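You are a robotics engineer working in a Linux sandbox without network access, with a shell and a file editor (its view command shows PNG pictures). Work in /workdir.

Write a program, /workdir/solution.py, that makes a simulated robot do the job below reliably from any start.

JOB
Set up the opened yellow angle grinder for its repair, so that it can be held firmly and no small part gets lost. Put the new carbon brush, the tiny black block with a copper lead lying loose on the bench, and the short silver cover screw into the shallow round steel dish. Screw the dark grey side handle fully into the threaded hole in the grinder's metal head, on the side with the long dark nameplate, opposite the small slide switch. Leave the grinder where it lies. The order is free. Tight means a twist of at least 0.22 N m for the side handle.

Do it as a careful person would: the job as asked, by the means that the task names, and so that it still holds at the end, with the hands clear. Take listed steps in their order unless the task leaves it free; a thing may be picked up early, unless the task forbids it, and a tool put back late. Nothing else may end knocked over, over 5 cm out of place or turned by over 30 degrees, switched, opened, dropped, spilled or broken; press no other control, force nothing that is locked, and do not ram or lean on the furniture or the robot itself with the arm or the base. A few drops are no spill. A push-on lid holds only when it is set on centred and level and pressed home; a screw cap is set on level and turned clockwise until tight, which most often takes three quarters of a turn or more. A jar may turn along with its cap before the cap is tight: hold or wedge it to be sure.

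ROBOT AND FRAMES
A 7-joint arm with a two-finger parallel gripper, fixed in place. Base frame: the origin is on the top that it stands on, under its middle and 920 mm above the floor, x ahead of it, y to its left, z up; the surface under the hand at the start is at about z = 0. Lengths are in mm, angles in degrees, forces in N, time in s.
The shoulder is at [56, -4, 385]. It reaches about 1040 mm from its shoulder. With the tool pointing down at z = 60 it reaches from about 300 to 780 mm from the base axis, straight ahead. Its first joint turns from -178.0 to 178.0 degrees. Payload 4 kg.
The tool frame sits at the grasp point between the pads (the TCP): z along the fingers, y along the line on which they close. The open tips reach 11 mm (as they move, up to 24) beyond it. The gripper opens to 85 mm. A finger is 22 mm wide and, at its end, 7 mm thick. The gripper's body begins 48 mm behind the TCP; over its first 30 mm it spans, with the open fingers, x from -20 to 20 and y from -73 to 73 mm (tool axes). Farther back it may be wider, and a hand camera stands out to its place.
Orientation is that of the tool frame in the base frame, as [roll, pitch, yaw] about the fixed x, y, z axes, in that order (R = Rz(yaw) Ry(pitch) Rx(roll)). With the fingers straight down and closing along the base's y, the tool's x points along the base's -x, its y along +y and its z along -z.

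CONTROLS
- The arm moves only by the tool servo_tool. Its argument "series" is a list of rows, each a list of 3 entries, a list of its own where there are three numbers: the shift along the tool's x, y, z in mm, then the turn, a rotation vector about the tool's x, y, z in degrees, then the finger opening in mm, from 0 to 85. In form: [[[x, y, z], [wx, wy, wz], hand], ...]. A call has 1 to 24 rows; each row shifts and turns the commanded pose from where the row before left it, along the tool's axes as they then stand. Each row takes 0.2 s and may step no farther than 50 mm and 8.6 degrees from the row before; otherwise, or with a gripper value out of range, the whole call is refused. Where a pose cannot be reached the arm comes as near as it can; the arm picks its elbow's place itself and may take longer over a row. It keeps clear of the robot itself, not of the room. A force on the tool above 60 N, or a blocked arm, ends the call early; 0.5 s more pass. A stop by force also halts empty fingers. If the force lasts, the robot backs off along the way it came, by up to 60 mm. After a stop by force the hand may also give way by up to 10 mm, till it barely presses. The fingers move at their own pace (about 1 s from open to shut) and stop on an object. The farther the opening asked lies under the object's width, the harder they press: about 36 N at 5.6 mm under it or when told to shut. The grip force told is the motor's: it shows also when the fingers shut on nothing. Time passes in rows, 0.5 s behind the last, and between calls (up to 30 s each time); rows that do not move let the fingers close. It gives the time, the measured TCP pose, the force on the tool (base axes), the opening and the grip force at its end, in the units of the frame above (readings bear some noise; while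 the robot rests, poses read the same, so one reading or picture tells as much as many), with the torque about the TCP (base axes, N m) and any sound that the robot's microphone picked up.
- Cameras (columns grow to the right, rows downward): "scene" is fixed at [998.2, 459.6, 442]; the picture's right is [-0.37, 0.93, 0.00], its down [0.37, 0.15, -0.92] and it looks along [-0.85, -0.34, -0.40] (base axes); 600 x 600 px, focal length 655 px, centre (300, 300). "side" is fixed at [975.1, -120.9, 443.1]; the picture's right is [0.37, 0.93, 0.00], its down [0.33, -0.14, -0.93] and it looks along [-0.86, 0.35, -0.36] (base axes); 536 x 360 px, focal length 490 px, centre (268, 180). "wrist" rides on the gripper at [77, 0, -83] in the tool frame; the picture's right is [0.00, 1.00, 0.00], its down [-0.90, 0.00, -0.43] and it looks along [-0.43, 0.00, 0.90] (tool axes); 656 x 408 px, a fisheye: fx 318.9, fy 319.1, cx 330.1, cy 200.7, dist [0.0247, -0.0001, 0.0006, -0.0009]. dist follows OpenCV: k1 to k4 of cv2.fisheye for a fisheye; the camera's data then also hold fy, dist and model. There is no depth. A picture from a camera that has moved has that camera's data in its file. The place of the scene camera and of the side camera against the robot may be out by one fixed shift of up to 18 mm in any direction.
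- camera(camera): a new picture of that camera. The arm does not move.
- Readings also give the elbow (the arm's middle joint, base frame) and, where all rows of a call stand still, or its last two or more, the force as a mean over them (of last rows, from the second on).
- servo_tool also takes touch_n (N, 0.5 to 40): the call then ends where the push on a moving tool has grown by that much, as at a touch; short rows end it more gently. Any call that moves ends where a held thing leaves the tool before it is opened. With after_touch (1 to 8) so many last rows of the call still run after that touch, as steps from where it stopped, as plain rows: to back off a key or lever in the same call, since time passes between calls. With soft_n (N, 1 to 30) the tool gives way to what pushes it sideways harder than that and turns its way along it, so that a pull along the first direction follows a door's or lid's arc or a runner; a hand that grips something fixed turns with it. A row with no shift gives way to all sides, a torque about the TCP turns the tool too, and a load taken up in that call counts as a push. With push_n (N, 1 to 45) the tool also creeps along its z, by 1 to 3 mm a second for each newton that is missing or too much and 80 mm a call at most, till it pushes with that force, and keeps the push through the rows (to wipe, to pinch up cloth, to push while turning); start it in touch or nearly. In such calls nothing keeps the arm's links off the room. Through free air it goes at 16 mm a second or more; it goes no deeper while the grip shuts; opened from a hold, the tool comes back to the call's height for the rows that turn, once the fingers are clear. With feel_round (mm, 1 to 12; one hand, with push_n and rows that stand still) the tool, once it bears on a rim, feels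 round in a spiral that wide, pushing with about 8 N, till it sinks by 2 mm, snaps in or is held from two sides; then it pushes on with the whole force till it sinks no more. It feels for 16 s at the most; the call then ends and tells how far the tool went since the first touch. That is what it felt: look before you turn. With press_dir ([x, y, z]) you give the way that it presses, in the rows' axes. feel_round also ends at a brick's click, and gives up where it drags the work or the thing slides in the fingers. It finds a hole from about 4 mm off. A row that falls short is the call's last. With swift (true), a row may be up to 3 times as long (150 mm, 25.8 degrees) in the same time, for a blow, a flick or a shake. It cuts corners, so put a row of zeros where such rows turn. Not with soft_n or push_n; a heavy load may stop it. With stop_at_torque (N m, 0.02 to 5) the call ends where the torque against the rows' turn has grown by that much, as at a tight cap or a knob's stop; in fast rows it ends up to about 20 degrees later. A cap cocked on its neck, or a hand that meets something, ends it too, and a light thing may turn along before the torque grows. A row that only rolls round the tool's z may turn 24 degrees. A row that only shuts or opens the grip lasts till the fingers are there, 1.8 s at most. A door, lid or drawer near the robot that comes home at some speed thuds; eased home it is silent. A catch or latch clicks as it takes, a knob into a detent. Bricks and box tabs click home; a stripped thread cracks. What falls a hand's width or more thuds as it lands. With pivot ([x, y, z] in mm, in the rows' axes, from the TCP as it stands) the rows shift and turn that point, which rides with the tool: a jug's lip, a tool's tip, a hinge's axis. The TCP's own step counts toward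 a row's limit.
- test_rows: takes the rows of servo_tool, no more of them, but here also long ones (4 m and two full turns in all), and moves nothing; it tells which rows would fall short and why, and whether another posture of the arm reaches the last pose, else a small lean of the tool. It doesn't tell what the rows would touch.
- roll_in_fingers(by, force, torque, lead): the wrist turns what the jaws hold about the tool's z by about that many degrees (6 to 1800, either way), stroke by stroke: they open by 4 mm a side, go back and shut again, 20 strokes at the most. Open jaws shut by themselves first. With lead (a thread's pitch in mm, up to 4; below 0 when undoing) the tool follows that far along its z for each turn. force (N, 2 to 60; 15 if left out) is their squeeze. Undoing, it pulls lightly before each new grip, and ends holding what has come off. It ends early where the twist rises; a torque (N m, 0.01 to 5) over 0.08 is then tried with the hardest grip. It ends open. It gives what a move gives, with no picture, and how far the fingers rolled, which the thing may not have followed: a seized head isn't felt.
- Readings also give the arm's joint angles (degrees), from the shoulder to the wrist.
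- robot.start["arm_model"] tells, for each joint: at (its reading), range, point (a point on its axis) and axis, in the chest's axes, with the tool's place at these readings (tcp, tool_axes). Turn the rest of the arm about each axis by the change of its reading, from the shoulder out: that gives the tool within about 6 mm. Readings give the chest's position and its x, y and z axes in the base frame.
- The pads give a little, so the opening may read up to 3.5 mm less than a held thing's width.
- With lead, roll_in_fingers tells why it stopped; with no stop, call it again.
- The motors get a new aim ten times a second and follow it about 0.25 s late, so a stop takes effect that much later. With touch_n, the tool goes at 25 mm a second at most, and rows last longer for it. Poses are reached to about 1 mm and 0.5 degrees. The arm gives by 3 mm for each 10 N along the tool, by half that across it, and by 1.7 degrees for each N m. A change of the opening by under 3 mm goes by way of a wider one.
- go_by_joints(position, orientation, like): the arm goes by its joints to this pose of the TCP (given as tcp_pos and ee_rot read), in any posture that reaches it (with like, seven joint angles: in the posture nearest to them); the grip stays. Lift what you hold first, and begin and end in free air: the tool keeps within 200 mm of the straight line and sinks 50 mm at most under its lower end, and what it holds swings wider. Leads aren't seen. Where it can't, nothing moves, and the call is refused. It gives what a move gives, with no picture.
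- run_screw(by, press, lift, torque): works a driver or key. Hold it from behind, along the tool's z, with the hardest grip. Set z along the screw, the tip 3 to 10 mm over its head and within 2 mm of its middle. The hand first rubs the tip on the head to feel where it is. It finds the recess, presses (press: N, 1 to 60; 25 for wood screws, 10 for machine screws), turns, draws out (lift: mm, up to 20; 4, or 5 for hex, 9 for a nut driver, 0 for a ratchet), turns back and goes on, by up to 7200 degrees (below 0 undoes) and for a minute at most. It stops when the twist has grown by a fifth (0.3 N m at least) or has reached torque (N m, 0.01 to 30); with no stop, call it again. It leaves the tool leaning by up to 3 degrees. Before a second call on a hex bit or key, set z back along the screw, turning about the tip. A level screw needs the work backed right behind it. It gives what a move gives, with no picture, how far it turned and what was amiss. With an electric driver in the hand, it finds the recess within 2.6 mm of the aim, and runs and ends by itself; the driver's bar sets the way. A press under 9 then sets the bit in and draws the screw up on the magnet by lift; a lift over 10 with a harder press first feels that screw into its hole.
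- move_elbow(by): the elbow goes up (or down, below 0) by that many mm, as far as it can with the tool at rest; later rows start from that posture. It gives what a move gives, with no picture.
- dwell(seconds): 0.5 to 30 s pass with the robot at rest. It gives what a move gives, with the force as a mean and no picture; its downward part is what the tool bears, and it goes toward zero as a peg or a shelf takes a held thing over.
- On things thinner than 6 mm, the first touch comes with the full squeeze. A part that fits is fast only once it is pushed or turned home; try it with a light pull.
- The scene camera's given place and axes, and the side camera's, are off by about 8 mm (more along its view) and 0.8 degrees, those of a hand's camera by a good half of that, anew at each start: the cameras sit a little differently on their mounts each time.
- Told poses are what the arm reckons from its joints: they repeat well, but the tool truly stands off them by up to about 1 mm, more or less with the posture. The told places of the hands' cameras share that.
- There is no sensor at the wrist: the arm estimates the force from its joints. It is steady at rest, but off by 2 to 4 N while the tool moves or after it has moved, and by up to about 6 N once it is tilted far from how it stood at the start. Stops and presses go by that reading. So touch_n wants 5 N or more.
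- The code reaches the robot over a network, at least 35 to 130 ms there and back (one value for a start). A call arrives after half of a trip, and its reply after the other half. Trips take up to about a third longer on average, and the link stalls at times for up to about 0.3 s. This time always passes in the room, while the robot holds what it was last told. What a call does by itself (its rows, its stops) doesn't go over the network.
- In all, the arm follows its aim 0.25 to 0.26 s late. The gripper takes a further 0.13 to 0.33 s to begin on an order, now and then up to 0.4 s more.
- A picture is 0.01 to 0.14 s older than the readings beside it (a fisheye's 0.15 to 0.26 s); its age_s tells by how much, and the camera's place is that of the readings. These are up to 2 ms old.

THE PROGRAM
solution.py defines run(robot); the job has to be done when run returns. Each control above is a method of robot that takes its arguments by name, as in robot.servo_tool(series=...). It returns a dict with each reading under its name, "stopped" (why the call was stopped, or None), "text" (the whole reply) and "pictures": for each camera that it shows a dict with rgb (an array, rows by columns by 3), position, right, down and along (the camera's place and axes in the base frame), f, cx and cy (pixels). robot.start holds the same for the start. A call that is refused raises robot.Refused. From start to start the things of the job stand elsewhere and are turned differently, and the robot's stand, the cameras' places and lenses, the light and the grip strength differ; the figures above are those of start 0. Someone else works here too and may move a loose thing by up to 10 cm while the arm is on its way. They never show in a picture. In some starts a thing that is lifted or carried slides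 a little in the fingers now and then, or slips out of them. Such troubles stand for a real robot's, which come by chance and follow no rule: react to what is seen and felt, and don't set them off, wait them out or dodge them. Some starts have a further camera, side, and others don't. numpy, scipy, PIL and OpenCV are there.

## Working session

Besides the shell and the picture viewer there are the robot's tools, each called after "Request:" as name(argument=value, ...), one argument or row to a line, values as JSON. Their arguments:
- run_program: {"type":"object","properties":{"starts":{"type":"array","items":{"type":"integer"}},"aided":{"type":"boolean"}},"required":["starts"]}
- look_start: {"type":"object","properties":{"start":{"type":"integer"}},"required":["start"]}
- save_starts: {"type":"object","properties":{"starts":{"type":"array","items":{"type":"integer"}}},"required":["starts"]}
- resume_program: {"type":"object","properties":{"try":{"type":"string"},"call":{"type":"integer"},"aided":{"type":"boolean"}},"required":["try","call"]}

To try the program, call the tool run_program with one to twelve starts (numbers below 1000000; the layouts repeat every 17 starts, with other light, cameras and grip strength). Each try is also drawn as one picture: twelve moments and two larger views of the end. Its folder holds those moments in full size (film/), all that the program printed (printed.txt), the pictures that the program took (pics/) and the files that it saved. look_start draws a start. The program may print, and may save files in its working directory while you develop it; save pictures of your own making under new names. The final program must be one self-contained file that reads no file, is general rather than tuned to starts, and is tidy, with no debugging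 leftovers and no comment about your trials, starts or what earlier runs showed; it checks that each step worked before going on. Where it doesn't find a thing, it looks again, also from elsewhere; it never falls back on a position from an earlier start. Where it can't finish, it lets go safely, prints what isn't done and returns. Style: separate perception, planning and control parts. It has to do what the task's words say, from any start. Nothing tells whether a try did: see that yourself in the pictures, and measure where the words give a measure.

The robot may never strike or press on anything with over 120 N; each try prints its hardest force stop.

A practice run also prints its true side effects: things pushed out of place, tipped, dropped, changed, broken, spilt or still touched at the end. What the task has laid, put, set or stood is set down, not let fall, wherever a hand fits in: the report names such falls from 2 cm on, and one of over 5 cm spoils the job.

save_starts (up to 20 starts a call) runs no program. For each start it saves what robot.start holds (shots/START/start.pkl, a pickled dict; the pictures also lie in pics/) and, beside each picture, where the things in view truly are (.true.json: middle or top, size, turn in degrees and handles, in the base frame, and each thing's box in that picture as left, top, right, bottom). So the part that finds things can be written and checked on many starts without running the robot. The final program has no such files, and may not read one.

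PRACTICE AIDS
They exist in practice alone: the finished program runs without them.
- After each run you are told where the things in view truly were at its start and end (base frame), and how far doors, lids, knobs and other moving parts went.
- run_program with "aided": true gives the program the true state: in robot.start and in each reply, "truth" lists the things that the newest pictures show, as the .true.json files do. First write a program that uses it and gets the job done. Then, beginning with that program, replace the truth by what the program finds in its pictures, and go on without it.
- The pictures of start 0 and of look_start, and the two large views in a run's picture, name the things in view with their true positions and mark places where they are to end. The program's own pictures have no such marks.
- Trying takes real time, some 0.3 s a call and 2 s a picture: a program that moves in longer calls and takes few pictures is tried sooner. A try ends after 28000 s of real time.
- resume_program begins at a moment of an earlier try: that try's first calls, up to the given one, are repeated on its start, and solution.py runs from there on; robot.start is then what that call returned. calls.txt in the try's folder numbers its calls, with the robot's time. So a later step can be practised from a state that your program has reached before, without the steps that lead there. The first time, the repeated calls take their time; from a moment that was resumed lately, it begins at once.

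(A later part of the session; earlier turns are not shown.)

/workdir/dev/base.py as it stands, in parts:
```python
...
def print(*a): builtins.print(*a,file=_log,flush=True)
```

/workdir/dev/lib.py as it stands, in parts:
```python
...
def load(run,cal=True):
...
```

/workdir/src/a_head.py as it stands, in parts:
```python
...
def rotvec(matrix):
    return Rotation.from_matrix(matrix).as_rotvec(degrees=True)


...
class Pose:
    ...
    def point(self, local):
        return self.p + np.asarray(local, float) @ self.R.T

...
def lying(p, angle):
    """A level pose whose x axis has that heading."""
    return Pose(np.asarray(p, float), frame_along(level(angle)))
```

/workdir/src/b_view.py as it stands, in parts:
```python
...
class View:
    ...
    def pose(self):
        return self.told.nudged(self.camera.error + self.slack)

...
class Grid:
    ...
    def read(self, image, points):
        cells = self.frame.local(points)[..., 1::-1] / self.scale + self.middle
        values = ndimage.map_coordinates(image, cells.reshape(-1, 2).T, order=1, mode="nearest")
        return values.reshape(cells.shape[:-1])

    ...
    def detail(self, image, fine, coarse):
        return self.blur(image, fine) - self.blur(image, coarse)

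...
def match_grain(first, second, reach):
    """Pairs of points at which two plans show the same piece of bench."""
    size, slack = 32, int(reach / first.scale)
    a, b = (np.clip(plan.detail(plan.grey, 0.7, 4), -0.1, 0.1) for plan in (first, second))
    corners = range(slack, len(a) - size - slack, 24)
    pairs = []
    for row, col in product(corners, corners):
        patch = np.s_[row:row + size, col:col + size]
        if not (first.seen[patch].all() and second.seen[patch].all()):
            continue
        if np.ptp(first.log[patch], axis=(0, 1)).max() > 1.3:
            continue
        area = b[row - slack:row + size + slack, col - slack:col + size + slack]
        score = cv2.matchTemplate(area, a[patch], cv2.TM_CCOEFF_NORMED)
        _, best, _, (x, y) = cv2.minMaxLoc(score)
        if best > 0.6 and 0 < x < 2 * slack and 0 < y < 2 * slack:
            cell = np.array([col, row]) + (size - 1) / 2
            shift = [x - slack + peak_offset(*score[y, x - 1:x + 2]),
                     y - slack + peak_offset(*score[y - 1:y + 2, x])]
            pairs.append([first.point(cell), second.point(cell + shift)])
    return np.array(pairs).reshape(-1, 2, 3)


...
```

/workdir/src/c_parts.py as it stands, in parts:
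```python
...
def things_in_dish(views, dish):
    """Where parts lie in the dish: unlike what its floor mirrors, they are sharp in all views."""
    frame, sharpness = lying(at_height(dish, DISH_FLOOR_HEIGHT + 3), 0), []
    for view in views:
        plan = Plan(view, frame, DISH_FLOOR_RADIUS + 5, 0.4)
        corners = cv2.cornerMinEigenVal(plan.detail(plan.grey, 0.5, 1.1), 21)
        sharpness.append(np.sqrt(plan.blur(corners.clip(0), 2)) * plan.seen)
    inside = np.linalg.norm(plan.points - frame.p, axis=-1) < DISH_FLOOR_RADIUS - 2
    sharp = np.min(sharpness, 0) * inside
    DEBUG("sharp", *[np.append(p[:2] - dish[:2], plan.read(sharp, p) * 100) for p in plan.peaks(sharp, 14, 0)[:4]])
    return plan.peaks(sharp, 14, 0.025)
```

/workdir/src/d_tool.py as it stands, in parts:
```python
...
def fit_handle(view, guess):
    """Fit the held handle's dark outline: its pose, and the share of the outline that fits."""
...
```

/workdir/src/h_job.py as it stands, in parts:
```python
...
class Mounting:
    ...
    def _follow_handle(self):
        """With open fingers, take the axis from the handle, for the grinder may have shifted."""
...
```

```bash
        self.follow(line(self.aim, goal, step) + [goal] * rest)

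    def go(self, goal, height=SAFE_HEIGHT, step=40):
        """Through free air to the goal, crossing the bench no lower than that height."""
        self.aim = self.pose
        self.follow(hop(self.aim, goal, height, step) + [goal])

    def unfold(self, goal):
        """To the goal with the elbow up and the wrist in the middle of its range."""
        self.go(Pose(at_height(self.pose.p, max(self.pose.p[2], 240)), self.pose.R))
        try:
            self._read(self.robot.go_by_joints(
                position=goal.p.tolist(), like=[azimuth(goal.p), 10, 0, 105, 0, 45, 0],
                orientation=Rotation.from_matrix(goal.R).as_euler("xyz", degrees=True).tolist()))
        except self.robot.Refused:
            self.go(goal)
        self.aim = self.pose

    def lower(self, z, force=6):
        """Straight down to that height, or to a touch before it; True at a touch."""
        start = self.aim
        touched = self.follow(line(start, Pose(at_height(start.p, z), start.R), 4), touch_n=force)
        if touched:
            self.aim = Pose(at_height(start.p, self.pose.p[2]), start.R)
        return touched

    def set_fingers(self, opening):
        self.opening = opening
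        self.follow([self.aim])

    def look(self):
        picture = self.robot.camera(camera="wrist")["pictures"]["wrist"]
        self.mounts.append(self.pose.inverse() @ told_pose(picture))
        self.camera.told_mount = Pose(
            np.mean([mount.p for mount in self.mounts], 0),
            Rotation.from_matrix([mount.R for mount in self.mounts]).mean().as_matrix())
        DEBUG.shot(self, picture)
        return View(picture, self.camera, self.width)

    def look_from(self, pose, height=SAFE_HEIGHT):
        self.go(pose, height)
        return self.look()
E
cat > src/g_scout.py <<'E'


# ------------------------------------------------ control: looking for things


class Scout:
    """Takes the camera to where things are, and keeps their last known places."""

    def __init__(self, arm):
        self.arm, self.camera = arm, arm.camera
        self.collar = self.dish = self.handle = None
        self.overview = self._survey(430)
        spot = busiest_spot(self.overview, [around_base(a, 430) for a in range(-60, 61, 5)])
        close = self._circle(spot)
        self.camera.bench_warmth = np.median(
            [warmth(Plan(view, lying(spot, 0), 120, 3).log) for view in close])
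        self.overview += close
        if not calibrate(self.camera, self.overview, spot):
            raise Failure("the hand camera could not be calibrated")
        self.bench = BenchMap(self.overview, spot, 330)

    @property
    def obstacles(self):
        return Obstacles(self.collar, self.dish, self.handle)

    def _survey(self, radius):
        poses = survey_poses(radius)
        if azimuth(self.arm.pose.p) > 0:
            poses.reverse()
        self.arm.unfold(poses[0])
        return [self.arm.look_from(pose) for pose in poses]

    def _circle(self, spot):
        return [self.arm.look_from(pose) for pose in circling_poses(self.camera, spot)]

    def _guesses(self, last, detect, least):
        """The last known place, then what the overview shows, then what new overviews show."""
        if last is not None:
            yield last
        for radius in (None, 380, 560):
            views = self.overview if radius is None else self._survey(radius)
            found = sorted(map(detect, views), key=lambda pair: -pair[0])
            DEBUG("guesses", detect.__name__, np.array([score for score, _ in found]))
            yield from (guess for score, guess in found[:3] if score > least)

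    def locate_dish(self):
        for guess in self._guesses(self.dish, find_dish, 0.3):
            score, dish = find_dish(self.arm.look_from(looking_down(self.camera, guess, 270)))
            DEBUG("dish", score, dish)
            if score > 0.4:
                self.dish = dish
                return
        raise Failure("the dish was not found")

    def count_in_dish(self):
        self.locate_dish()
        pose = looking_down(self.camera, self.dish, 225)
        views = [self.arm.look_from(pose.moved([0, y, 0]), 0) for y in (-35, 35)]
        return len(things_in_dish(views, self.dish))

    def locate_grinder(self):
        for guess in self._guesses(self.collar, find_grinder, 0):
            for _ in range(3):
                across = azimuth(guess.p) + wrap(heading(guess.axis) + 90 - azimuth(guess.p), 180)
                view = self.arm.look_from(
                    looking_down(self.camera, guess.point([-30, 0, 0]), 290, across))
                rough = find_grinder(view)[1]
                guess = rough and refine_grinder(view, rough)
                if guess is None:
                    break
                DEBUG("grinder", guess.p, heading(guess.axis))
                if apart(guess.point([-30, 0, 0]), view.pose.p) < 15:
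                    self.collar, self.switch_side = guess, switch_side(view, guess)
                    return
        raise Failure("the grinder was not found")

    def locate_hole(self):
        """The threaded hole on the nameplate's side, with x pointing into it."""
        for out, up in (65, 115), (85, 130):
            self.locate_grinder()
            for side in (-self.switch_side, self.switch_side):
                guess = self.collar.moved(HOLE_FROM_COLLAR * [1, side, 1], [0, 0, -90 * side])
                first, second = hole_viewpoints(self.camera, guess, out, up, 33, (-35, 35))
                views = [self.arm.look_from(first), self.arm.look_from(second, 0)]
                if min(nameplate_length(view, self.collar, side) for view in views) < 45:
                    continue
                hole, contrast = find_hole(views, guess, (5, 6, 4))
                DEBUG("hole", hole.p, guess.local(hole.p), contrast)
                if contrast > 0.25:
                    return hole
                break
        raise Failure("the threaded hole was not found")

    def locate_handle(self):
        for guess in self._guesses(self.handle, find_handle, 0.3):
            for _ in range(2):
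                view = self.arm.look_from(looking_down(self.camera, guess.p, 260))
                before, (score, guess) = guess, find_handle(view, find_handle(view)[1])
                DEBUG("handle", score, guess.p, heading(guess.axis))
                if score > 0.45 and apart(before.p, guess.p) < 40:
                    self.handle = guess
                    return
        raise Failure("the side handle was not found")

    def _bench_maps(self, near):
        """The map at hand, or a new one round the given place; then maps of the whole bench."""
        if near is None:
            yield self.bench
        centre = self.bench.frame.p if near is None else near
        others = [around_base(a, radius) for a, radius in product(range(-30, 76, 35), (360, 560))]
        for spot in [centre] + sorted(others, key=lambda spot: apart(spot, centre)):
            views = self._circle(spot)
            if len(views) > 2:
                self.bench = BenchMap(views, spot, 220)
                yield self.bench

    def locate_part(self, kind, near):
        def ruled_out(spot):
            return self.obstacles.cover(spot) or apart(spot, self.dish) < DISH_RIM_RADIUS

        for bench in self._bench_maps(near):
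            sighting = find_part(kind, bench, ruled_out)
            if sighting:
                return sighting
        raise NotFound(f"the {kind.name} was not found")
E
sed -i 's/raise Failure("the \(dish\|grinder\|threaded hole\|side handle\) was not found")/raise NotFound("the \1 was not found")/' src/g_scout.py
python3 - <<'E'
s=open('/workdir/src/a_head.py').read()
s=s.replace('''def unit(v)''','''class NotFound(Failure):
    """A thing was looked for everywhere, so that trying again is of no use."""


def unit(v)''',1)
open('/workdir/src/a_head.py','w').write(s)
s=open('/workdir/src/b_view.py').read()
s=s.replace('''def robust_step''','''def barest_spot(views, spots):
    """The spot with the most bare bench round it: there, neighbouring views match."""
    plans = [Plan(view, lying(np.mean(spots, 0), 0), 480, 1.6) for view in views]
    bare = np.concatenate([match_grain(a, b, 16)[:, 0] for a, b in zip(plans, plans[1:])])
    DEBUG("bare", len(bare), [int(np.exp(-(apart(bare.T, spot) / 170) ** 2).sum()) for spot in spots])
    return max(spots, key=lambda spot: np.exp(-(apart(bare.T, spot) / 170) ** 2).sum())


def robust_step''',1)
open('/workdir/src/b_view.py','w').write(s)
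E
sed -i 's/busiest_spot/barest_spot/' src/g_scout.py
cat > src/h_job.py <<'E'


# ------------------------------------------------------------ control: the job


def touch_down(arm, z):
    """Lower the hand gently till it touches at about that height."""
    for _ in range(3):
        if arm.pose.p[2] > z + 7:
            arm.lower(z + 6, 8)
    if arm.pose.p[2] > z + 8:
        raise Failure("something is in the way of the fingers")
    for _ in range(2):
        if not arm.lower(z - 6, step=1.2):
            raise Failure("nothing was felt under the fingers")
        if arm.pose.p[2] < z + 2.5:
            return


def withdraw(arm, opening):
    """Let go, rise, and open wide so that the camera has a free view."""
    arm.set_fingers(opening)
    arm.rise(SAFE_HEIGHT)
    arm.set_fingers(85)


class Stowing:
    """Puts one small part into the dish."""

    def __init__(self, arm, scout, kind, side):
        self.arm, self.scout, self.kind, self.side = arm, scout, kind, side
        self.title = f"putting the {kind.name} into the dish"
        self.taken_at = self.last_place = self.count_before = None

    @property
    def holding(self):
        return self.arm.opening == 0 and self.arm.width > self.kind.widths[0]

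    def attempt(self):
        count = self.scout.count_in_dish()
        if self.count_before is None:
            self.count_before = count
        if count <= self.count_before:
            self._pick()
            self._place()
            if self.scout.count_in_dish() <= self.count_before:
                raise Failure("it is not seen in the dish")

    def recover(self):
        if self.holding:
            self.arm.go(self.taken_at.shifted(30 * UP))
            self.arm.lower(self.taken_at.p[2])
        if self.arm.opening == 0:
            self.last_place = self.arm.pose.p
        withdraw(self.arm, max(self.arm.opening, self.arm.width + 8) if self.arm.opening < 77 else 85)

    def _pick(self):
        arm, scout = self.arm, self.scout
        sighting = scout.locate_part(self.kind, self.last_place)
        self.last_place = sighting.pose.p
        pinch = pinch_pose(sighting.pose, scout.bench, scout.obstacles)
        DEBUG("pinch", sighting.pose.p, heading(sighting.pose.axis), heading(pinch.axis))
        arm.opening = PINCH_OPENING
        arm.go(pinch.shifted(45 * UP))
        if not still_lies(self.kind, sighting, arm.look()):
            raise Failure("it was gone when the hand came")
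        touch_down(arm, TIP_REACH)
        DEBUG("touched", arm.pose.p)
        arm.move(arm.aim.shifted(2 * UP))
        self.taken_at = arm.aim
        arm.set_fingers(0)
        DEBUG("gripped", arm.width, arm.pose.p, arm.force)
        if not self.holding or arm.width > self.kind.widths[1]:
            arm.set_fingers(PINCH_OPENING)
            raise Failure("the fingers missed it")

    def _place(self):
        arm, scout = self.arm, self.scout
        for _ in range(4):
            goal = over_dish(scout.dish, self.side)
            arm.go(goal, scout.obstacles.carrying_height(arm.pose, goal), step=25)
            if not self.holding:
                raise Failure("it slipped out of the fingers")
            score, dish = find_dish(arm.look())
            DEBUG("overdish", score, dish, arm.width)
            if score < 0.4:
                scout.locate_dish()
            elif apart(dish, scout.dish) > 8:
                scout.dish = dish
            else:
                touch_down(arm, self.taken_at.p[2] + DISH_FLOOR_HEIGHT)
                DEBUG("set", arm.pose.p)
                arm.move(arm.aim.shifted(UP))
                self.last_place = dish
                return withdraw(arm, arm.width + 10)
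        raise Failure("the dish did not stay in place")


class Mounting:
    """Screws the side handle into the grinder's head."""

    title = "screwing in the side handle"
    PITCH = 1.25
    PECKS = ((0, 0), (0, 0.8), (0, -0.8), (0.8, 0), (-0.8, 0), (0, 1.6), (0, -1.6),
             (0.9, 1), (-0.9, -1), (-0.9, 1), (0.9, -1), (0, 2.4), (0, -2.4))

    def __init__(self, arm, scout):
        self.arm, self.scout = arm, scout
        self.hole = self.held = self.taken_at = None
        self.depth, self.roll, self.swing = -np.inf, 0.0, (0, 0)
        self.threaded = False

    @property
    def holding(self):
        return self.arm.opening == 0 and self.arm.width > 5

    def attempt(self):
        if self.threaded:
            self._return_to_handle()
        else:
            self.hole = self.scout.locate_hole()
            self._pick()
            self._enter()
            self._start_thread()
        self._tighten()
        self._let_go()

    def recover(self):
        arm = self.arm
        if self.threaded:
            return self._let_go()
        if self.holding:
            if self.depth > -15:
                self._roll_to(0)
                self._slide_to(-15)
            arm.go(self.taken_at.shifted(50 * UP), step=25)
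            arm.lower(self.taken_at.p[2] - 4)
        elif arm.opening == 0:
            self.scout.handle = lying(at_height(arm.pose.p, HANDLE_RADIUS), heading(arm.pose.axis))
        self.depth, self.roll = -np.inf, 0.0
        withdraw(arm, max(arm.opening, HANDLE_OPENING))

    def _pick(self):
        arm, scout = self.arm, self.scout
        scout.locate_handle()
        grip = handle_grip(scout.handle)
        arm.opening = HANDLE_OPENING + 10
        arm.go(grip.shifted(60 * UP))
        score, handle = find_handle(arm.look(), scout.handle)
        DEBUG("hover", score, handle.p, heading(handle.axis))
        if score < 0.3 or apart(handle.p, scout.handle.p) > 8:
            raise Failure("the handle was gone when the hand came")
        arm.opening = HANDLE_OPENING
        if arm.lower(grip.p[2], 8) and arm.lower(grip.p[2], 8):
            raise Failure("something is in the way of the fingers")
        self.taken_at = grip
        self.held = grip.inverse() @ scout.handle
        arm.set_fingers(0)
        DEBUG("gripped", arm.width, arm.pose.p - grip.p, arm.force)
        if not 25 < arm.width < 36:
            arm.set_fingers(HANDLE_OPENING)
            raise Failure("the fingers missed the handle")

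    def _aim(self):
        """Measure the hole and the handle in the same posture, so that the errors cancel."""
        arm = self.arm
        views = [arm.look_from(pose, 0) for pose in self._viewpoints()]
        hole, contrast = find_hole(views, self.hole, (5, 6, 2.5))
        DEBUG("aim", hole.p, self.hole.local(hole.p), contrast)
        if contrast < 0.25:
            raise Failure("the hole was lost from sight")
        handle, fit = fit_handle(views[-1], views[-1].tool @ self.held)
        held = views[-1].tool.inverse() @ handle
        DEBUG("held", fit, self.held.local(held.p), self.held.local(held.point([STUD_TIP, 0, 0])), rotvec(self.held.R.T @ held.R))
        if fit < 0.5 or np.linalg.norm(rotvec(self.held.R.T @ held.R)) > 10:
            raise Failure("the handle has shifted too far in the fingers")
        self.hole, self.held = hole, held

    def _viewpoints(self):
        return hole_viewpoints(self.arm.camera, self.hole, 28, 102, 12, (-40, 40, 0))

    def _enter(self):
        """Slide the stud into the hole as far as the thread."""
        self.arm.go(self._viewpoints()[0], step=25)
        for count, (y, z) in enumerate(self.PECKS):
            if not self.holding:
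                raise Failure("the handle slipped out of the fingers")
            if count % 3 == 0:
                self._aim()
                seen = self.hole
            self.hole = seen.moved([0, y, z])
            self._slide_to(-9)
            stop = self._push(13)
            DEBUG("peck", y, z, stop)
            if stop > 5:
                return
            self._slide_to(-12)
            self.hole = seen
        raise Failure("the stud did not go into the hole")

    def _tool(self):
        return stud_at(self.hole, self.held, self.depth, self.roll)

    def _slide_to(self, depth):
        self.depth = depth
        self.arm.move(self._tool(), step=4)

    def _resistance(self):
        """The push against the stud, from the force reading and from the arm's give."""
        lag = (self.arm.aim.p - self.arm.pose.p) @ self.hole.axis
        return 1.5 * lag - self.arm.force @ self.hole.axis

    def _push(self, limit):
        """Inch forward till the stud bears on something, and tell how deep that is."""
        arm, felt = self.arm, []
        while self.depth < limit:
            if self.depth < -2:
                tip = self.hole.local((arm.pose @ self.held).point([STUD_TIP, 0, 0]))
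                arm.aim = arm.aim.shifted(self.hole.R @ (tip * [0, 0.5, 0.5]))
            self.depth += 1
            arm.move(self._tool(), rest=2)
            felt.append(self._resistance())
            DEBUG("  push", self.depth, felt[-1], self.hole.local((arm.pose @ self.held).point([STUD_TIP, 0, 0])), arm.force @ self.hole.R)
            if len(felt) > 3 and felt[-1] > np.median(felt[1:7]) + 3.5:
                break
        return self.depth

    def _roll_to(self, roll):
        """Swing the hand about the stud; with the fingers shut it follows the thread."""
        lead = self.PITCH / 360 * (self.threaded and self.arm.opening == 0)
        by = roll - self.roll
        path = [stud_at(self.hole, self.held, self.depth + lead * by * t, self.roll + by * t)
                for t in shares(0, abs(by), 1)]
        self.depth, self.roll = self.depth + lead * by, roll
        self.arm.follow(path)

    def _widest_swing(self, sign):
        for angle in (45, 35, 25, 15):
            if self.arm.can_follow([stud_at(self.hole, self.held, self.depth, sign * roll)
                                    for roll in range(5, angle + 6, 5)]):
                return sign * angle
        return 0

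    def _start_thread(self):
        """Turn the stud under a light push, till the grinder comes along at a light pull."""
        self._slide_to(self.depth - 5)
        self.swing = self._widest_swing(-1), self._widest_swing(1)
        DEBUG("swing", self.swing)
        if self.swing[1] - self.swing[0] < 30:
            raise Failure("the arm can't swing about the hole")
        for _ in range(3):
            self._roll_to(self.swing[0])
            pushed = self._push(14)
            self._roll_to(self.swing[1])
            self._slide_to(pushed - 2.5)
            before = self.arm.look()
            self._slide_to(pushed - 6)
            came_out = -advance_seen(before, self.arm.look(), self.hole.moved(rotation=[self.roll, 0, 0]))
            DEBUG("pull", pushed, came_out, self.arm.force @ self.hole.R)
            if came_out < 1.5:
                self.threaded = True
                return self._slide_to(pushed - 2)
        raise Failure("the thread did not take")

    def _follow_handle(self):
        """With open fingers, take the axis from the handle, for the grinder may have shifted."""
        self._roll_to(0)
        self.arm.move(self.arm.aim)
        view = self.arm.look()
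        handle, fit = fit_handle(view, self._tool() @ self.held)
        DEBUG("follow", fit, (self._tool() @ self.held).local(handle.p), rotvec(self.hole.R.T @ handle.R), self._tool().local(view.tool.p))
        if fit < 0.5:
            raise Failure("the handle is no longer between the fingers")
        self.hole = self.hole.shifted(handle.point([20, 0, 0]) - (self._tool() @ self.held).point([20, 0, 0]))

    def _twist(self):
        """The twist against the turn, from the torque reading and from the arm's give."""
        lag = rotvec(self.arm.aim.R @ self.arm.pose.R.T) @ self.hole.axis
        return (lag / 1.7 - self.arm.torque @ self.hole.axis) / 2

    def _tighten(self):
        arm, twists = self.arm, []
        for stroke in range(int(2200 / (self.swing[1] - self.swing[0]))):
            arm.set_fingers(HANDLE_OPENING)
            if stroke % 3 == 0:
                self._follow_handle()
            self._roll_to(self.swing[0])
            arm.set_fingers(0)
            if not 25 < arm.width < 36:
                raise Failure("the fingers missed the handle")
            while self.roll < self.swing[1]:
                self._roll_to(min(self.roll + 15, self.swing[1]))
                twists.append(self._twist())
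                if len(twists) > 1 and min(twists[-2:]) > min(np.median(twists), 0.25) + 0.4:
                    DEBUG("tight", stroke, np.array(twists[-8:]), np.median(twists))
                    return
            DEBUG("stroke", stroke, np.array(twists[-6:]), arm.force @ self.hole.R)
        raise NotFound("the handle did not come tight")

    def _return_to_handle(self):
        old = self.scout.collar
        self.scout.locate_grinder()
        self.hole = self.scout.collar @ old.inverse() @ self.hole
        self.arm.go(self._tool().shifted(50 * UP))
        if self.arm.lower(self._tool().p[2], 8):
            raise Failure("something is in the way of the fingers")

    def _let_go(self):
        self.arm.set_fingers(max(self.arm.opening, HANDLE_OPENING + 10))
        if self.roll:
            self._roll_to(0)
        DEBUG.look(self.arm)
        withdraw(self.arm, self.arm.opening)


def persevere(step, attempts=6):
    """Try a step till it is done. Returns None, or the reason why it isn't."""
    for _ in range(attempts):
        try:
            return step.attempt()
        except Failure as failure:
            reason = failure
        DEBUG("FAILED", step.title, reason)
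        try:
            step.recover()
        except Failure as failure:
            DEBUG("RECOVERY FAILED", failure)
            step.recover()
        if isinstance(reason, NotFound):
            break
    return reason


def run(robot):
    arm = Arm(robot)
    try:
        scout = Scout(arm)
        scout.locate_grinder()
        scout.locate_handle()
        for step in (Stowing(arm, scout, Brush, -1), Stowing(arm, scout, Screw, 1),
                     Mounting(arm, scout)):
            reason = persevere(step)
            print(f"Not done: {step.title} ({reason})." if reason else f"Done: {step.title}.")
    except (Failure, robot.Refused) as failure:
        print(f"The rest of the job is not done: {failure}.")
E
python3 - <<'E'
s=open('/workdir/src/f_arm.py').read()
s=s.replace('''        self.go(Pose(at_height(self.pose.p, max(self.pose.p[2], 240)), self.pose.R))
''','''        self.rise(240)
''').replace('''    def unfold(''','''    def rise(self, z):
        if self.aim.p[2] < z:
            self.move(Pose(at_height(self.aim.p, z), self.aim.R))

    def unfold(''').replace("def lower(self, z, force=6):","def lower(self, z, force=5, step=4):").replace('''        touched = self.follow(line(start, Pose(at_height(start.p, z), start.R), 4), touch_n=force)
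''','''        path = line(start, Pose(at_height(start.p, z), start.R), step)
        touched = self.follow(path, touch_n=force)
''')
open('/workdir/src/f_arm.py','w').write(s)
E
cat > dev/debug.py <<'E'


import pickle, sys, traceback
np.set_printoptions(precision=2, suppress=True, linewidth=200)
class _Debug:
    def __init__(s): s.f=open('log.txt','w');s.shots=[];s.n=0;s.t=0;s.T={};s.truth=None;s.q=None;s.arm=None
    def __call__(s,*a):
        if a: print(f'[{s.n} {s.t:.0f}s #{len(s.shots)-1}]',*[round(float(x),2) if isinstance(x,(float,np.floating)) else x for x in a],file=s.f,flush=True)
    def look(s,arm): arm.look()
    def shot(s,arm,pic):
        f=sys._getframe(1)
        while f.f_code.co_name in('look','look_from','<listcomp>'): f=f.f_back
        s.arm=arm
        s.shots.append(dict(tag=f.f_code.co_name,p=arm.pose.p,R=arm.pose.R,pic=pic,truth=s.truth,width=arm.width,q=s.q,cal=arm.camera.error.copy(),warm=arm.camera.bench_warmth))
    def see(s,r):
        s.t=r.get('time_s',s.t);s.q=r.get('joint angles',s.q);s.truth=r.get('truth',s.truth)
        for t in r.get('truth') or []:
            if 'yaw' in t:
                o=s.T.get(t['name'])
                if o is None: s.T[t['name']]=t
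                elif np.linalg.norm(np.subtract(o['centre'],t['centre']))>2.5 and t['name'] in ('new carbon brush','cover screw','side handle','angle grinder','steel parts dish') and (s.arm is None or s.arm.opening>0 or apart(t['centre'],s.arm.pose.p)>30 and t['centre'][2]<45):
                    s('TRUTH',t['name'],t['centre'],t['yaw'],t['tilt']);s.T[t['name']]=t
DEBUG=_Debug()
class _Proxy:
    def __init__(s,r): s.r=r;s.start=r.start;s.Refused=r.Refused;DEBUG.see(r.start)
    def __getattr__(s,name):
        def call(**k):
            DEBUG.n+=1;r=getattr(s.r,name)(**k);DEBUG.see(r)
            ex=[l for l in r['text'].split('\n') if l.split(':')[0] not in ('time_s','tcp_pos','ee_rot','force','wrist_torque','width','grasp_force','joint angles','elbow',"joints allow a turn about the tool's z of",'chest position','chest axes','mean force') and 'as much as was asked' not in l and 'every row' not in l]
            if ex and name!='camera': DEBUG('>>',name,[e[:160] for e in ex],r.get('tcp_pos'),r.get('width'))
            return r
        return call
_run=run
def run(robot):
    try: _run(_Proxy(robot))
    except Exception: DEBUG(traceback.format_exc());raise
    finally: DEBUG('END');pickle.dump(DEBUG.shots,open('shots.pkl','wb'))
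E
cat > dev/build.py <<'E'
import glob,sys,re
s=''.join(open(f).read() for f in sorted(glob.glob('/workdir/src/*.py')))
if 'final' in sys.argv: s=''.join(l for l in s.splitlines(True) if not l.lstrip().startswith('DEBUG'))
else:
    for x in sys.argv[1:]: s+='\n\n'+open(x).read()
    s+=open('/workdir/dev/debug.py').read()
compile(s,'solution.py','exec');open('/workdir/solution.py','w').write(s);print(len(s.splitlines()),'lines')
E
python3 - <<'E'
s=open('/workdir/dev/lib.py').read()
s=s.replace("    cam.bench_warmth=np","    cam.bench_warmth=S[-1].get('warm') or np")
open('/workdir/dev/lib.py','w').write(s)
E
cat > dev/t.py <<'E'
exec(open('dev/lib.py').read())
ims=[]
for r,idx in (('008_start0',[0,5]),('004_start0',[0,1])):
    S,cam=load('runs/'+r)
    for i in idx:
        s=S[i];t=s['T']['side handle'];g=lying(t['centre'],heading(s['R'][:,0]));t0=time.time()
        h,f=fit_handle(s['v'],g);print(f,g.local(h.p),rotvec(g.R.T@h.R),time.time()-t0)
        im=cv2.resize(rgb(s['v'].log)[100:408,240:440],None,fx=2,fy=2,interpolation=cv2.INTER_CUBIC)
        for P,c in zip(DEBUG.edges[:2],((0,0,255),(0,255,0))):
            for p in P: cv2.circle(im,tuple(((p-[240,100]+.5)*2).astype(int)),0,c,-1)
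        ims.append(im)
sheet(ims,4)
for r in ('010_start4','010_start14'):
    S,cam=load('runs/'+r);D=np.array(S[8]['T']['steel parts dish']['centre'])
    things_in_dish([S[22]['v']],D);things_in_dish([S[15]['v'],S[22]['v']],D)
    M=BenchMap([s['v'] for s in S if s['tag'] in ('calib','survey')],[400,270],330)
    for k in Brush,Screw:
        f=find_part(k,M,lambda p:0);print(f.pose.p,heading(f.pose.axis))
    g=refine_grinder(S[23]['v'],find_grinder(S[23]['v'])[1]);print(g.p,heading(g.axis),switch_side(S[23]['v'],g))
    cam.error*=0;print(barest_spot([s['v'] for s in S[:3]],[around_base(a, 430) for a in range(-60, 61, 5)]))
E
rm -f dev/m.png; python3 dev/t.py; python3 dev/build.py
```

```text
0.5 [ 0.47 -0.95  6.74] [-0.    0.61  0.36] 0.0992739200592041
0.6 [ 0.14 -0.3   6.21] [ 0.   -0.23  0.28] 0.09122729301452637
0.6597938144329897 [0.57 0.13 1.39] [ 0.   -3.    0.29] 0.06714487075805664
0.49056603773584906 [ 2.22 -0.81 -4.87] [ -0.   -12.88   0.7 ] 0.07279396057128906
    sharp [26.8   6.4   6.59] [-8.4  19.6   5.06] [40.   46.    1.78] [-32.4  -51.2    1.69]
    sharp [-8.4  19.6   5.06] [42.   44.    1.64] [55.2  25.6   1.39] [-43.2  -42.     1.37]
    carbon brush [556.1 308.5   0. ] 1.0 1.0
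[545.36 308.38   0.  ] 127.34223382369564
    cover screw [519.  232.9   0. ] 1.0 1.0
[516.4 234.4   0. ] 150.0
[479.46  25.89  50.  ] -134.30125158811887 -1
    bare 32 [0, 0, 0, 0, 0, 0, 0, 0, 0, 0, 0, 1, 1, 3, 4, 6, 8, 10, 11, 11, 10, 8, 6, 4, 3]
[432.39 215.     0.  ]
    sharp [24.    4.8   6.27] [-7.2 20.   4.1] [37.6  48.    2.31] [-34.4  -50.     1.93]
    sharp [-7.2 20.   4.1] [ 52.4  -31.2    1.85] [42.   44.    1.62] [-43.2  -41.6    1.62]
    carbon brush [592.5 345.6   0. ] 1.0 1.0
    carbon brush [277.5  43.9   0. ] 0.136 0.278
[581.41 345.31   0.  ] 122.89976088553423
    cover screw [607.2 466.    0. ] 0.204 0.198
    cover screw [554.7 270.    0. ] 1.0 1.0
    cover screw [424.5  14.5   0. ] 0.335 0.176
[551.88 271.03   0.  ] 160.0
[513.91  60.26  50.  ] -134.3592470753306 -1
    bare 26 [0, 0, 0, 0, 0, 0, 0, 0, 0, 0, 0, 0, 1, 2, 3, 5, 7, 8, 9, 9, 8, 7, 5, 4, 2]
[412.24 246.64   0.  ]
1436 lines
```

View /workdir/dev/m.png

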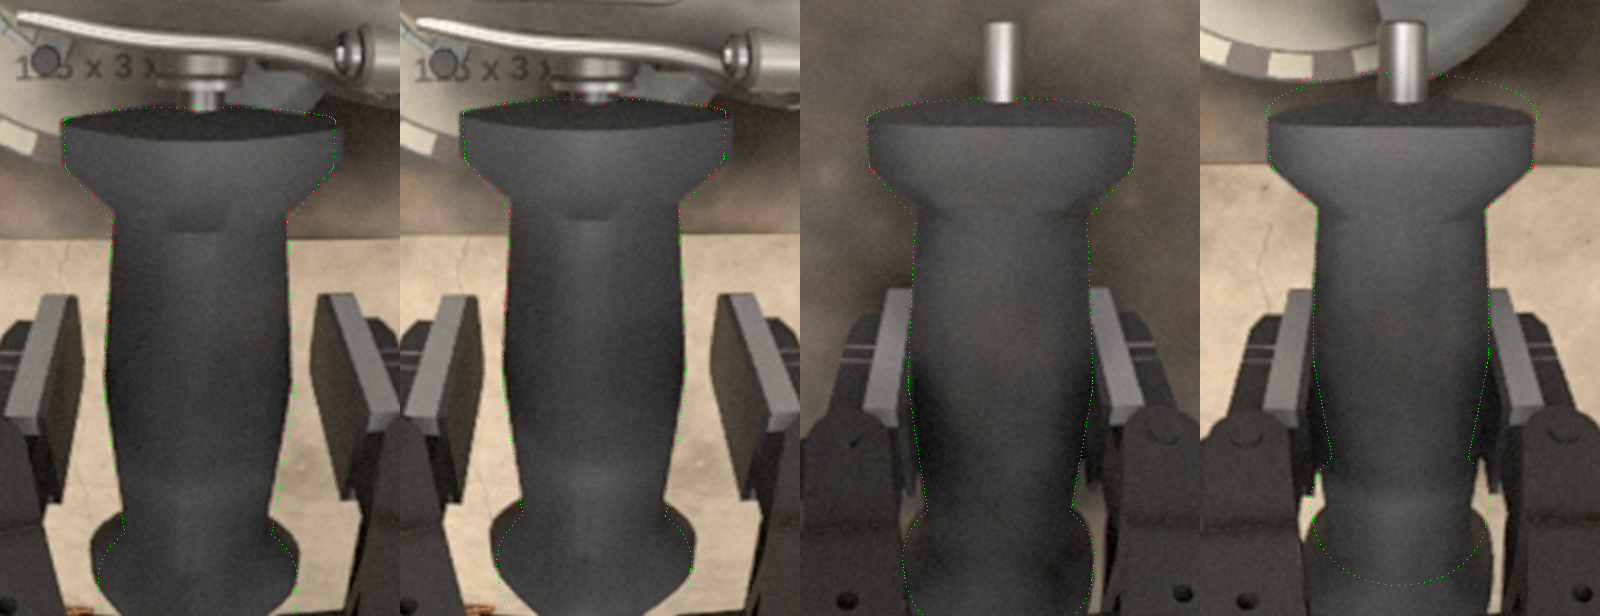

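```bash
cd /workdir && cat > dev/t.py <<'E'
exec(open('dev/lib.py').read())
for r,idx in (('008_start0',range(0,12,2)),('004_start0',[1]),('005_start0',[0]),('003_start0',[4,5])):
    S,cam=load('runs/'+r)
    for i in idx:
        s=S[i];t=s['T']['side handle'];g=lying(t['centre'],135)
        h,f=fit_handle(s['v'],g);print(r,i,t['centre'],s['p'],s['v'].pose.p,s['pic']['f'],s['pic']['age_s'],h.point([40,0,0]),rotvec(g.R.T@h.R))
E
python3 dev/t.py
```

```text
008_start0 0 [513.0, -60.0, 57.0] [517.1 -63.5  62.7] [472.68 -23.01 162.6 ] 318.9 0.255 [484.82 -31.01  63.17] [-0.    0.54  0.5 ]
008_start0 2 [513.0, -59.0, 57.0] [517.1 -63.6  64.1] [473.09 -23.52 164.61] 318.9 0.239 [484.23 -30.64  63.25] [0.   0.71 0.91]
008_start0 4 [512.0, -59.0, 57.0] [517.1 -64.1  66.1] [472.47 -23.81 165.99] 318.9 0.249 [483.82 -30.2   63.24] [0.   0.22 0.46]
008_start0 6 [512.0, -59.0, 57.0] [517.  -63.8  66.7] [471.77 -23.32 166.58] 318.9 0.225 [483.57 -30.64  63.11] [ 0.   -0.95  0.02]
008_start0 8 [511.0, -59.0, 57.0] [517.2 -63.8  68.7] [472.67 -23.6  168.69] 318.9 0.246 [482.79 -30.53  63.65] [ 0.   -1.71  0.05]
008_start0 10 [511.0, -60.0, 57.0] [516.8 -63.8  70.3] [471.96 -23.7  169.86] 318.9 0.232 [480.14 -28.5   67.69] [  0.   -14.36  -0.11]
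004_start0 1 [528.0, -73.0, 56.0] [532.9 -78.   60.6] [488.28 -37.72 160.71] 318.9 0.243 [498.97 -43.73  60.07] [ -0.   -12.91   0.91]
005_start0 0 [529.0, -73.0, 58.0] [532.6 -77.9  62.2] [488.27 -37.9  162.29] 318.9 0.246 [499.18 -43.93  61.97] [ -0.   -13.57   0.39]Traceback (most recent call last):
  File "/workdir/dev/t.py", line 5, in <module>
    s=S[i];t=s['T']['side handle'];g=lying(t['centre'],135)
      ~^^^
IndexError: list index out of range
```

```bash
cd /workdir && python3 - <<'E'
s=open('src/h_job.py').read()
i=s.index('    def _follow_handle');j=s.index('    def _twist')
s=s[:i]+s[j:]
s=s.replace('''            if stroke % 3 == 0:
                self._follow_handle()
''','')
s=s.replace("handle, fit = fit_handle(views[-1], views[-1].tool @ self.held)","handle, fit = views[-1].tool @ self.held, 1")
open('src/h_job.py','w').write(s)
s=open('src/b_view.py').read()
s=s.replace("    a, b = (np.clip(plan.detail(plan.grey, 0.7, 4), -0.1, 0.1) for plan in (first, second))","    a, b = (np.clip(plan.detail(plan.grey, plan.scale, 5 * plan.scale), -0.1, 0.1)\n            for plan in (first, second))")
open('src/b_view.py','w').write(s)
E
sed -i 's/return plan.peaks(sharp, 14, 0.025)/return plan.peaks(sharp, 14, 0.028)/' src/c_parts.py; python3 dev/build.py
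```

```text
1424 lines
```

Request:
run_program(
  starts=[1,14],
  aided=true,
)

```text
start 1: the program ran to its end; ended at 857 s after 436 calls; force stops 0; side effects: side handle on the floor; picture: runs/012_start1/film.png
truly, at the start (base frame, mm): new carbon brush middle [544.0, 309.0, 3.0], turned 45.0 degrees; steel parts dish middle [192.0, 375.0, 21.0], turned -161.0 degrees; cover screw middle [513.0, 237.0, 3.0], turned 45.0 degrees; side handle thread middle [475.0, -21.0, 58.0], turned 45.0 degrees; spindle lock button middle [476.0, 9.0, 82.0], slid to -0.0 (shut 0.0, open 4.0); angle grinder middle [521.0, 70.0, 39.0], turned 135.0 degrees; guard clamp lever middle [439.0, -44.0, 35.0], turned to -0.0 degrees (shut 0.0, open 70.0); grinder switch middle [505.0, 102.0, 43.0], slid to -0.0 (shut 0.0, open 12.0); disc guard middle [454.0, 15.0, 20.0], turned to -0.0 degrees (shut -40.0, open 40.0); upper brush spring middle [571.0, 123.0, 53.0], turned to 0.0 degrees (shut 0.0, open 80.0); worn grinding disc middle [440.0, -13.0, 18.0], turned 45.0 degrees; worn carbon brush middle [577.0, 126.0, 45.0], turned 45.0 degrees; solder spool middle [353.0, -129.0, 18.0], turned 45.0 degrees; tape lock slider middle [294.0, -60.0, 18.0], slid to 0.0 (shut 0.0, open 6.0); side handle middle [340.0, 98.0, 21.0], turned 45.0 degrees; tape hook middle [282.0, -67.0, 17.0], slid to -0.0 (shut 0.0, open 48.0)
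truly, at the end (base frame, mm): new carbon brush middle [177.0, 394.0, 17.0], turned 157.0 degrees; steel parts dish middle [192.0, 375.0, 21.0], turned -161.0 degrees; side handle thread middle [471.0, -21.0, 58.0], turned 42.0 degrees; spindle lock button middle [474.0, 9.0, 82.0], slid to -0.0 (shut 0.0, open 4.0); guard clamp lever middle [433.0, -41.0, 35.0], turned to -0.0 degrees (shut 0.0, open 70.0); angle grinder middle [522.0, 67.0, 39.0], turned 132.0 degrees; worn grinding disc middle [437.0, -10.0, 18.0], turned 42.0 degrees; disc guard middle [452.0, 17.0, 20.0], turned to 0.0 degrees (shut -40.0, open 40.0); grinder switch middle [508.0, 100.0, 43.0], slid to -0.0 (shut 0.0, open 12.0); upper brush spring middle [576.0, 117.0, 53.0], turned to 0.0 degrees (shut 0.0, open 80.0); solder spool middle [353.0, -129.0, 18.0], turned 45.0 degrees; worn carbon brush middle [582.0, 120.0, 45.0], turned 42.0 degrees; tape lock slider middle [294.0, -60.0, 18.0], slid to 0.0 (shut 0.0, open 6.0); tape hook middle [282.0, -67.0, 17.0], slid to -0.0 (shut 0.0, open 48.0); tape measure middle [271.0, -33.0, 17.0], turned 48.0 degrees; solder offcut middle [279.0, -117.0, 1.0], turned 45.0 degrees
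truly, parts that move: spindle lock button slides from 0 (shut) to 4 (open) mm: -0 at the start, -0 to -0 on the way, -0 at the end; guard clamp lever turns from 0 (shut) to 70 (open) degrees: -0 at the start, -0 to -0 on the way, -0 at the end; grinder switch slides from 0 (shut) to 12 (open) mm: -0 at the start, -0 to -0 on the way, -0 at the end; disc guard turns from -40 (shut) to 40 (open) degrees: -0 at the start, -0 to -0 on the way, 0 at the end; upper brush spring turns from 0 (shut) to 80 (open) degrees: 0 at the start, 0 to 0 on the way, 0 at the end; tape lock slider slides from 0 (shut) to 6 (open) mm: 0 at the start, 0 to 0 on the way, 0 at the end; tape hook slides from 0 (shut) to 48 (open) mm: -0 at the start, -0 to -0 on the way, -0 at the end; soldering gun trigger slides from 0 (shut) to 6 (open) mm: -0 at the start, -0 to -0 on the way, -0 at the end
Done: putting the carbon brush into the dish.
Not done: putting the cover screw into the dish (a pose was out of reach).
Not done: screwing in the side handle (the fingers missed the handle).

start 14: the program ran to its end; ended at 912 s after 483 calls; force stops 0; side effects: side handle on the floor; picture: runs/012_start14/film.png
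truly, at the start (base frame, mm): new carbon brush middle [580.0, 344.0, 3.0], turned 45.0 degrees; steel parts dish middle [331.0, 502.0, 21.0], turned 174.0 degrees; cover screw middle [548.0, 272.0, 3.0], turned 45.0 degrees; spindle lock button middle [512.0, 44.0, 82.0], slid to -0.0 (shut 0.0, open 4.0); guard clamp lever middle [474.0, -8.0, 35.0], turned to -0.0 degrees (shut 0.0, open 70.0); angle grinder middle [556.0, 105.0, 39.0], turned 135.0 degrees; worn grinding disc middle [476.0, 23.0, 18.0], turned 45.0 degrees; disc guard middle [489.0, 50.0, 20.0], turned to -0.0 degrees (shut -40.0, open 40.0); solder spool middle [389.0, -94.0, 18.0], turned 45.0 degrees; grinder switch middle [540.0, 138.0, 43.0], slid to -0.0 (shut 0.0, open 12.0); tape lock slider middle [330.0, -25.0, 18.0], slid to 0.0 (shut 0.0, open 6.0); tape hook middle [317.0, -32.0, 17.0], slid to -0.0 (shut 0.0, open 48.0); tape measure middle [307.0, 3.0, 17.0], turned 48.0 degrees; solder offcut middle [315.0, -82.0, 1.0], turned 45.0 degrees; side handle middle [376.0, 133.0, 21.0], turned 45.0 degrees; spare switch rocker middle [302.0, 68.0, 7.0], turned to -10.0 degrees (shut -10.0, open 10.0)
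truly, at the end (base frame, mm): new carbon brush middle [359.0, 559.0, 17.0], turned 148.0 degrees; steel parts dish middle [370.0, 536.0, 21.0], turned 174.0 degrees; spindle lock button middle [509.0, 47.0, 82.0], slid to -0.0 (shut 0.0, open 4.0); guard clamp lever middle [469.0, -4.0, 35.0], turned to -0.0 degrees (shut 0.0, open 70.0); angle grinder middle [556.0, 106.0, 39.0], turned 133.0 degrees; worn grinding disc middle [472.0, 27.0, 18.0], turned 43.0 degrees; disc guard middle [487.0, 54.0, 20.0], turned to -0.0 degrees (shut -40.0, open 40.0); grinder switch middle [541.0, 139.0, 43.0], slid to -0.0 (shut 0.0, open 12.0); upper brush spring middle [608.0, 157.0, 53.0], turned to 0.0 degrees (shut 0.0, open 80.0); solder spool middle [389.0, -94.0, 18.0], turned 45.0 degrees; worn carbon brush middle [614.0, 161.0, 45.0], turned 43.0 degrees; tape lock slider middle [330.0, -25.0, 18.0], slid to 0.0 (shut 0.0, open 6.0); tape hook middle [317.0, -32.0, 17.0], slid to -0.0 (shut 0.0, open 48.0); tape measure middle [307.0, 3.0, 17.0], turned 48.0 degrees; solder offcut middle [315.0, -82.0, 1.0], turned 45.0 degrees; spare switch rocker middle [302.0, 68.0, 7.0], turned to -10.0 degrees (shut -10.0, open 10.0)
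truly, parts that move: spindle lock button slides from 0 (shut) to 4 (open) mm: -0 at the start, -0 to -0 on the way, -0 at the end; guard clamp lever turns from 0 (shut) to 70 (open) degrees: -0 at the start, -0 to -0 on the way, -0 at the end; disc guard turns from -40 (shut) to 40 (open) degrees: -0 at the start, -0 to -0 on the way, -0 at the end; grinder switch slides from 0 (shut) to 12 (open) mm: -0 at the start, -0 to -0 on the way, -0 at the end; tape lock slider slides from 0 (shut) to 6 (open) mm: 0 at the start, 0 to 0 on the way, 0 at the end; tape hook slides from 0 (shut) to 48 (open) mm: -0 at the start, -0 to -0 on the way, -0 at the end; spare switch rocker turns from -10 (shut) to 10 (open) degrees: -10 at the start, -10 to -10 on the way, -10 at the end; vice jaw slides from 0 (shut) to 80 (open) mm: 0 at the start, 0 to 0 on the way, 0 at the end
Done: putting the carbon brush into the dish.
Not done: putting the cover screw into the dish (the cover screw was not found).
Not done: screwing in the side handle (the fingers missed the handle).
```

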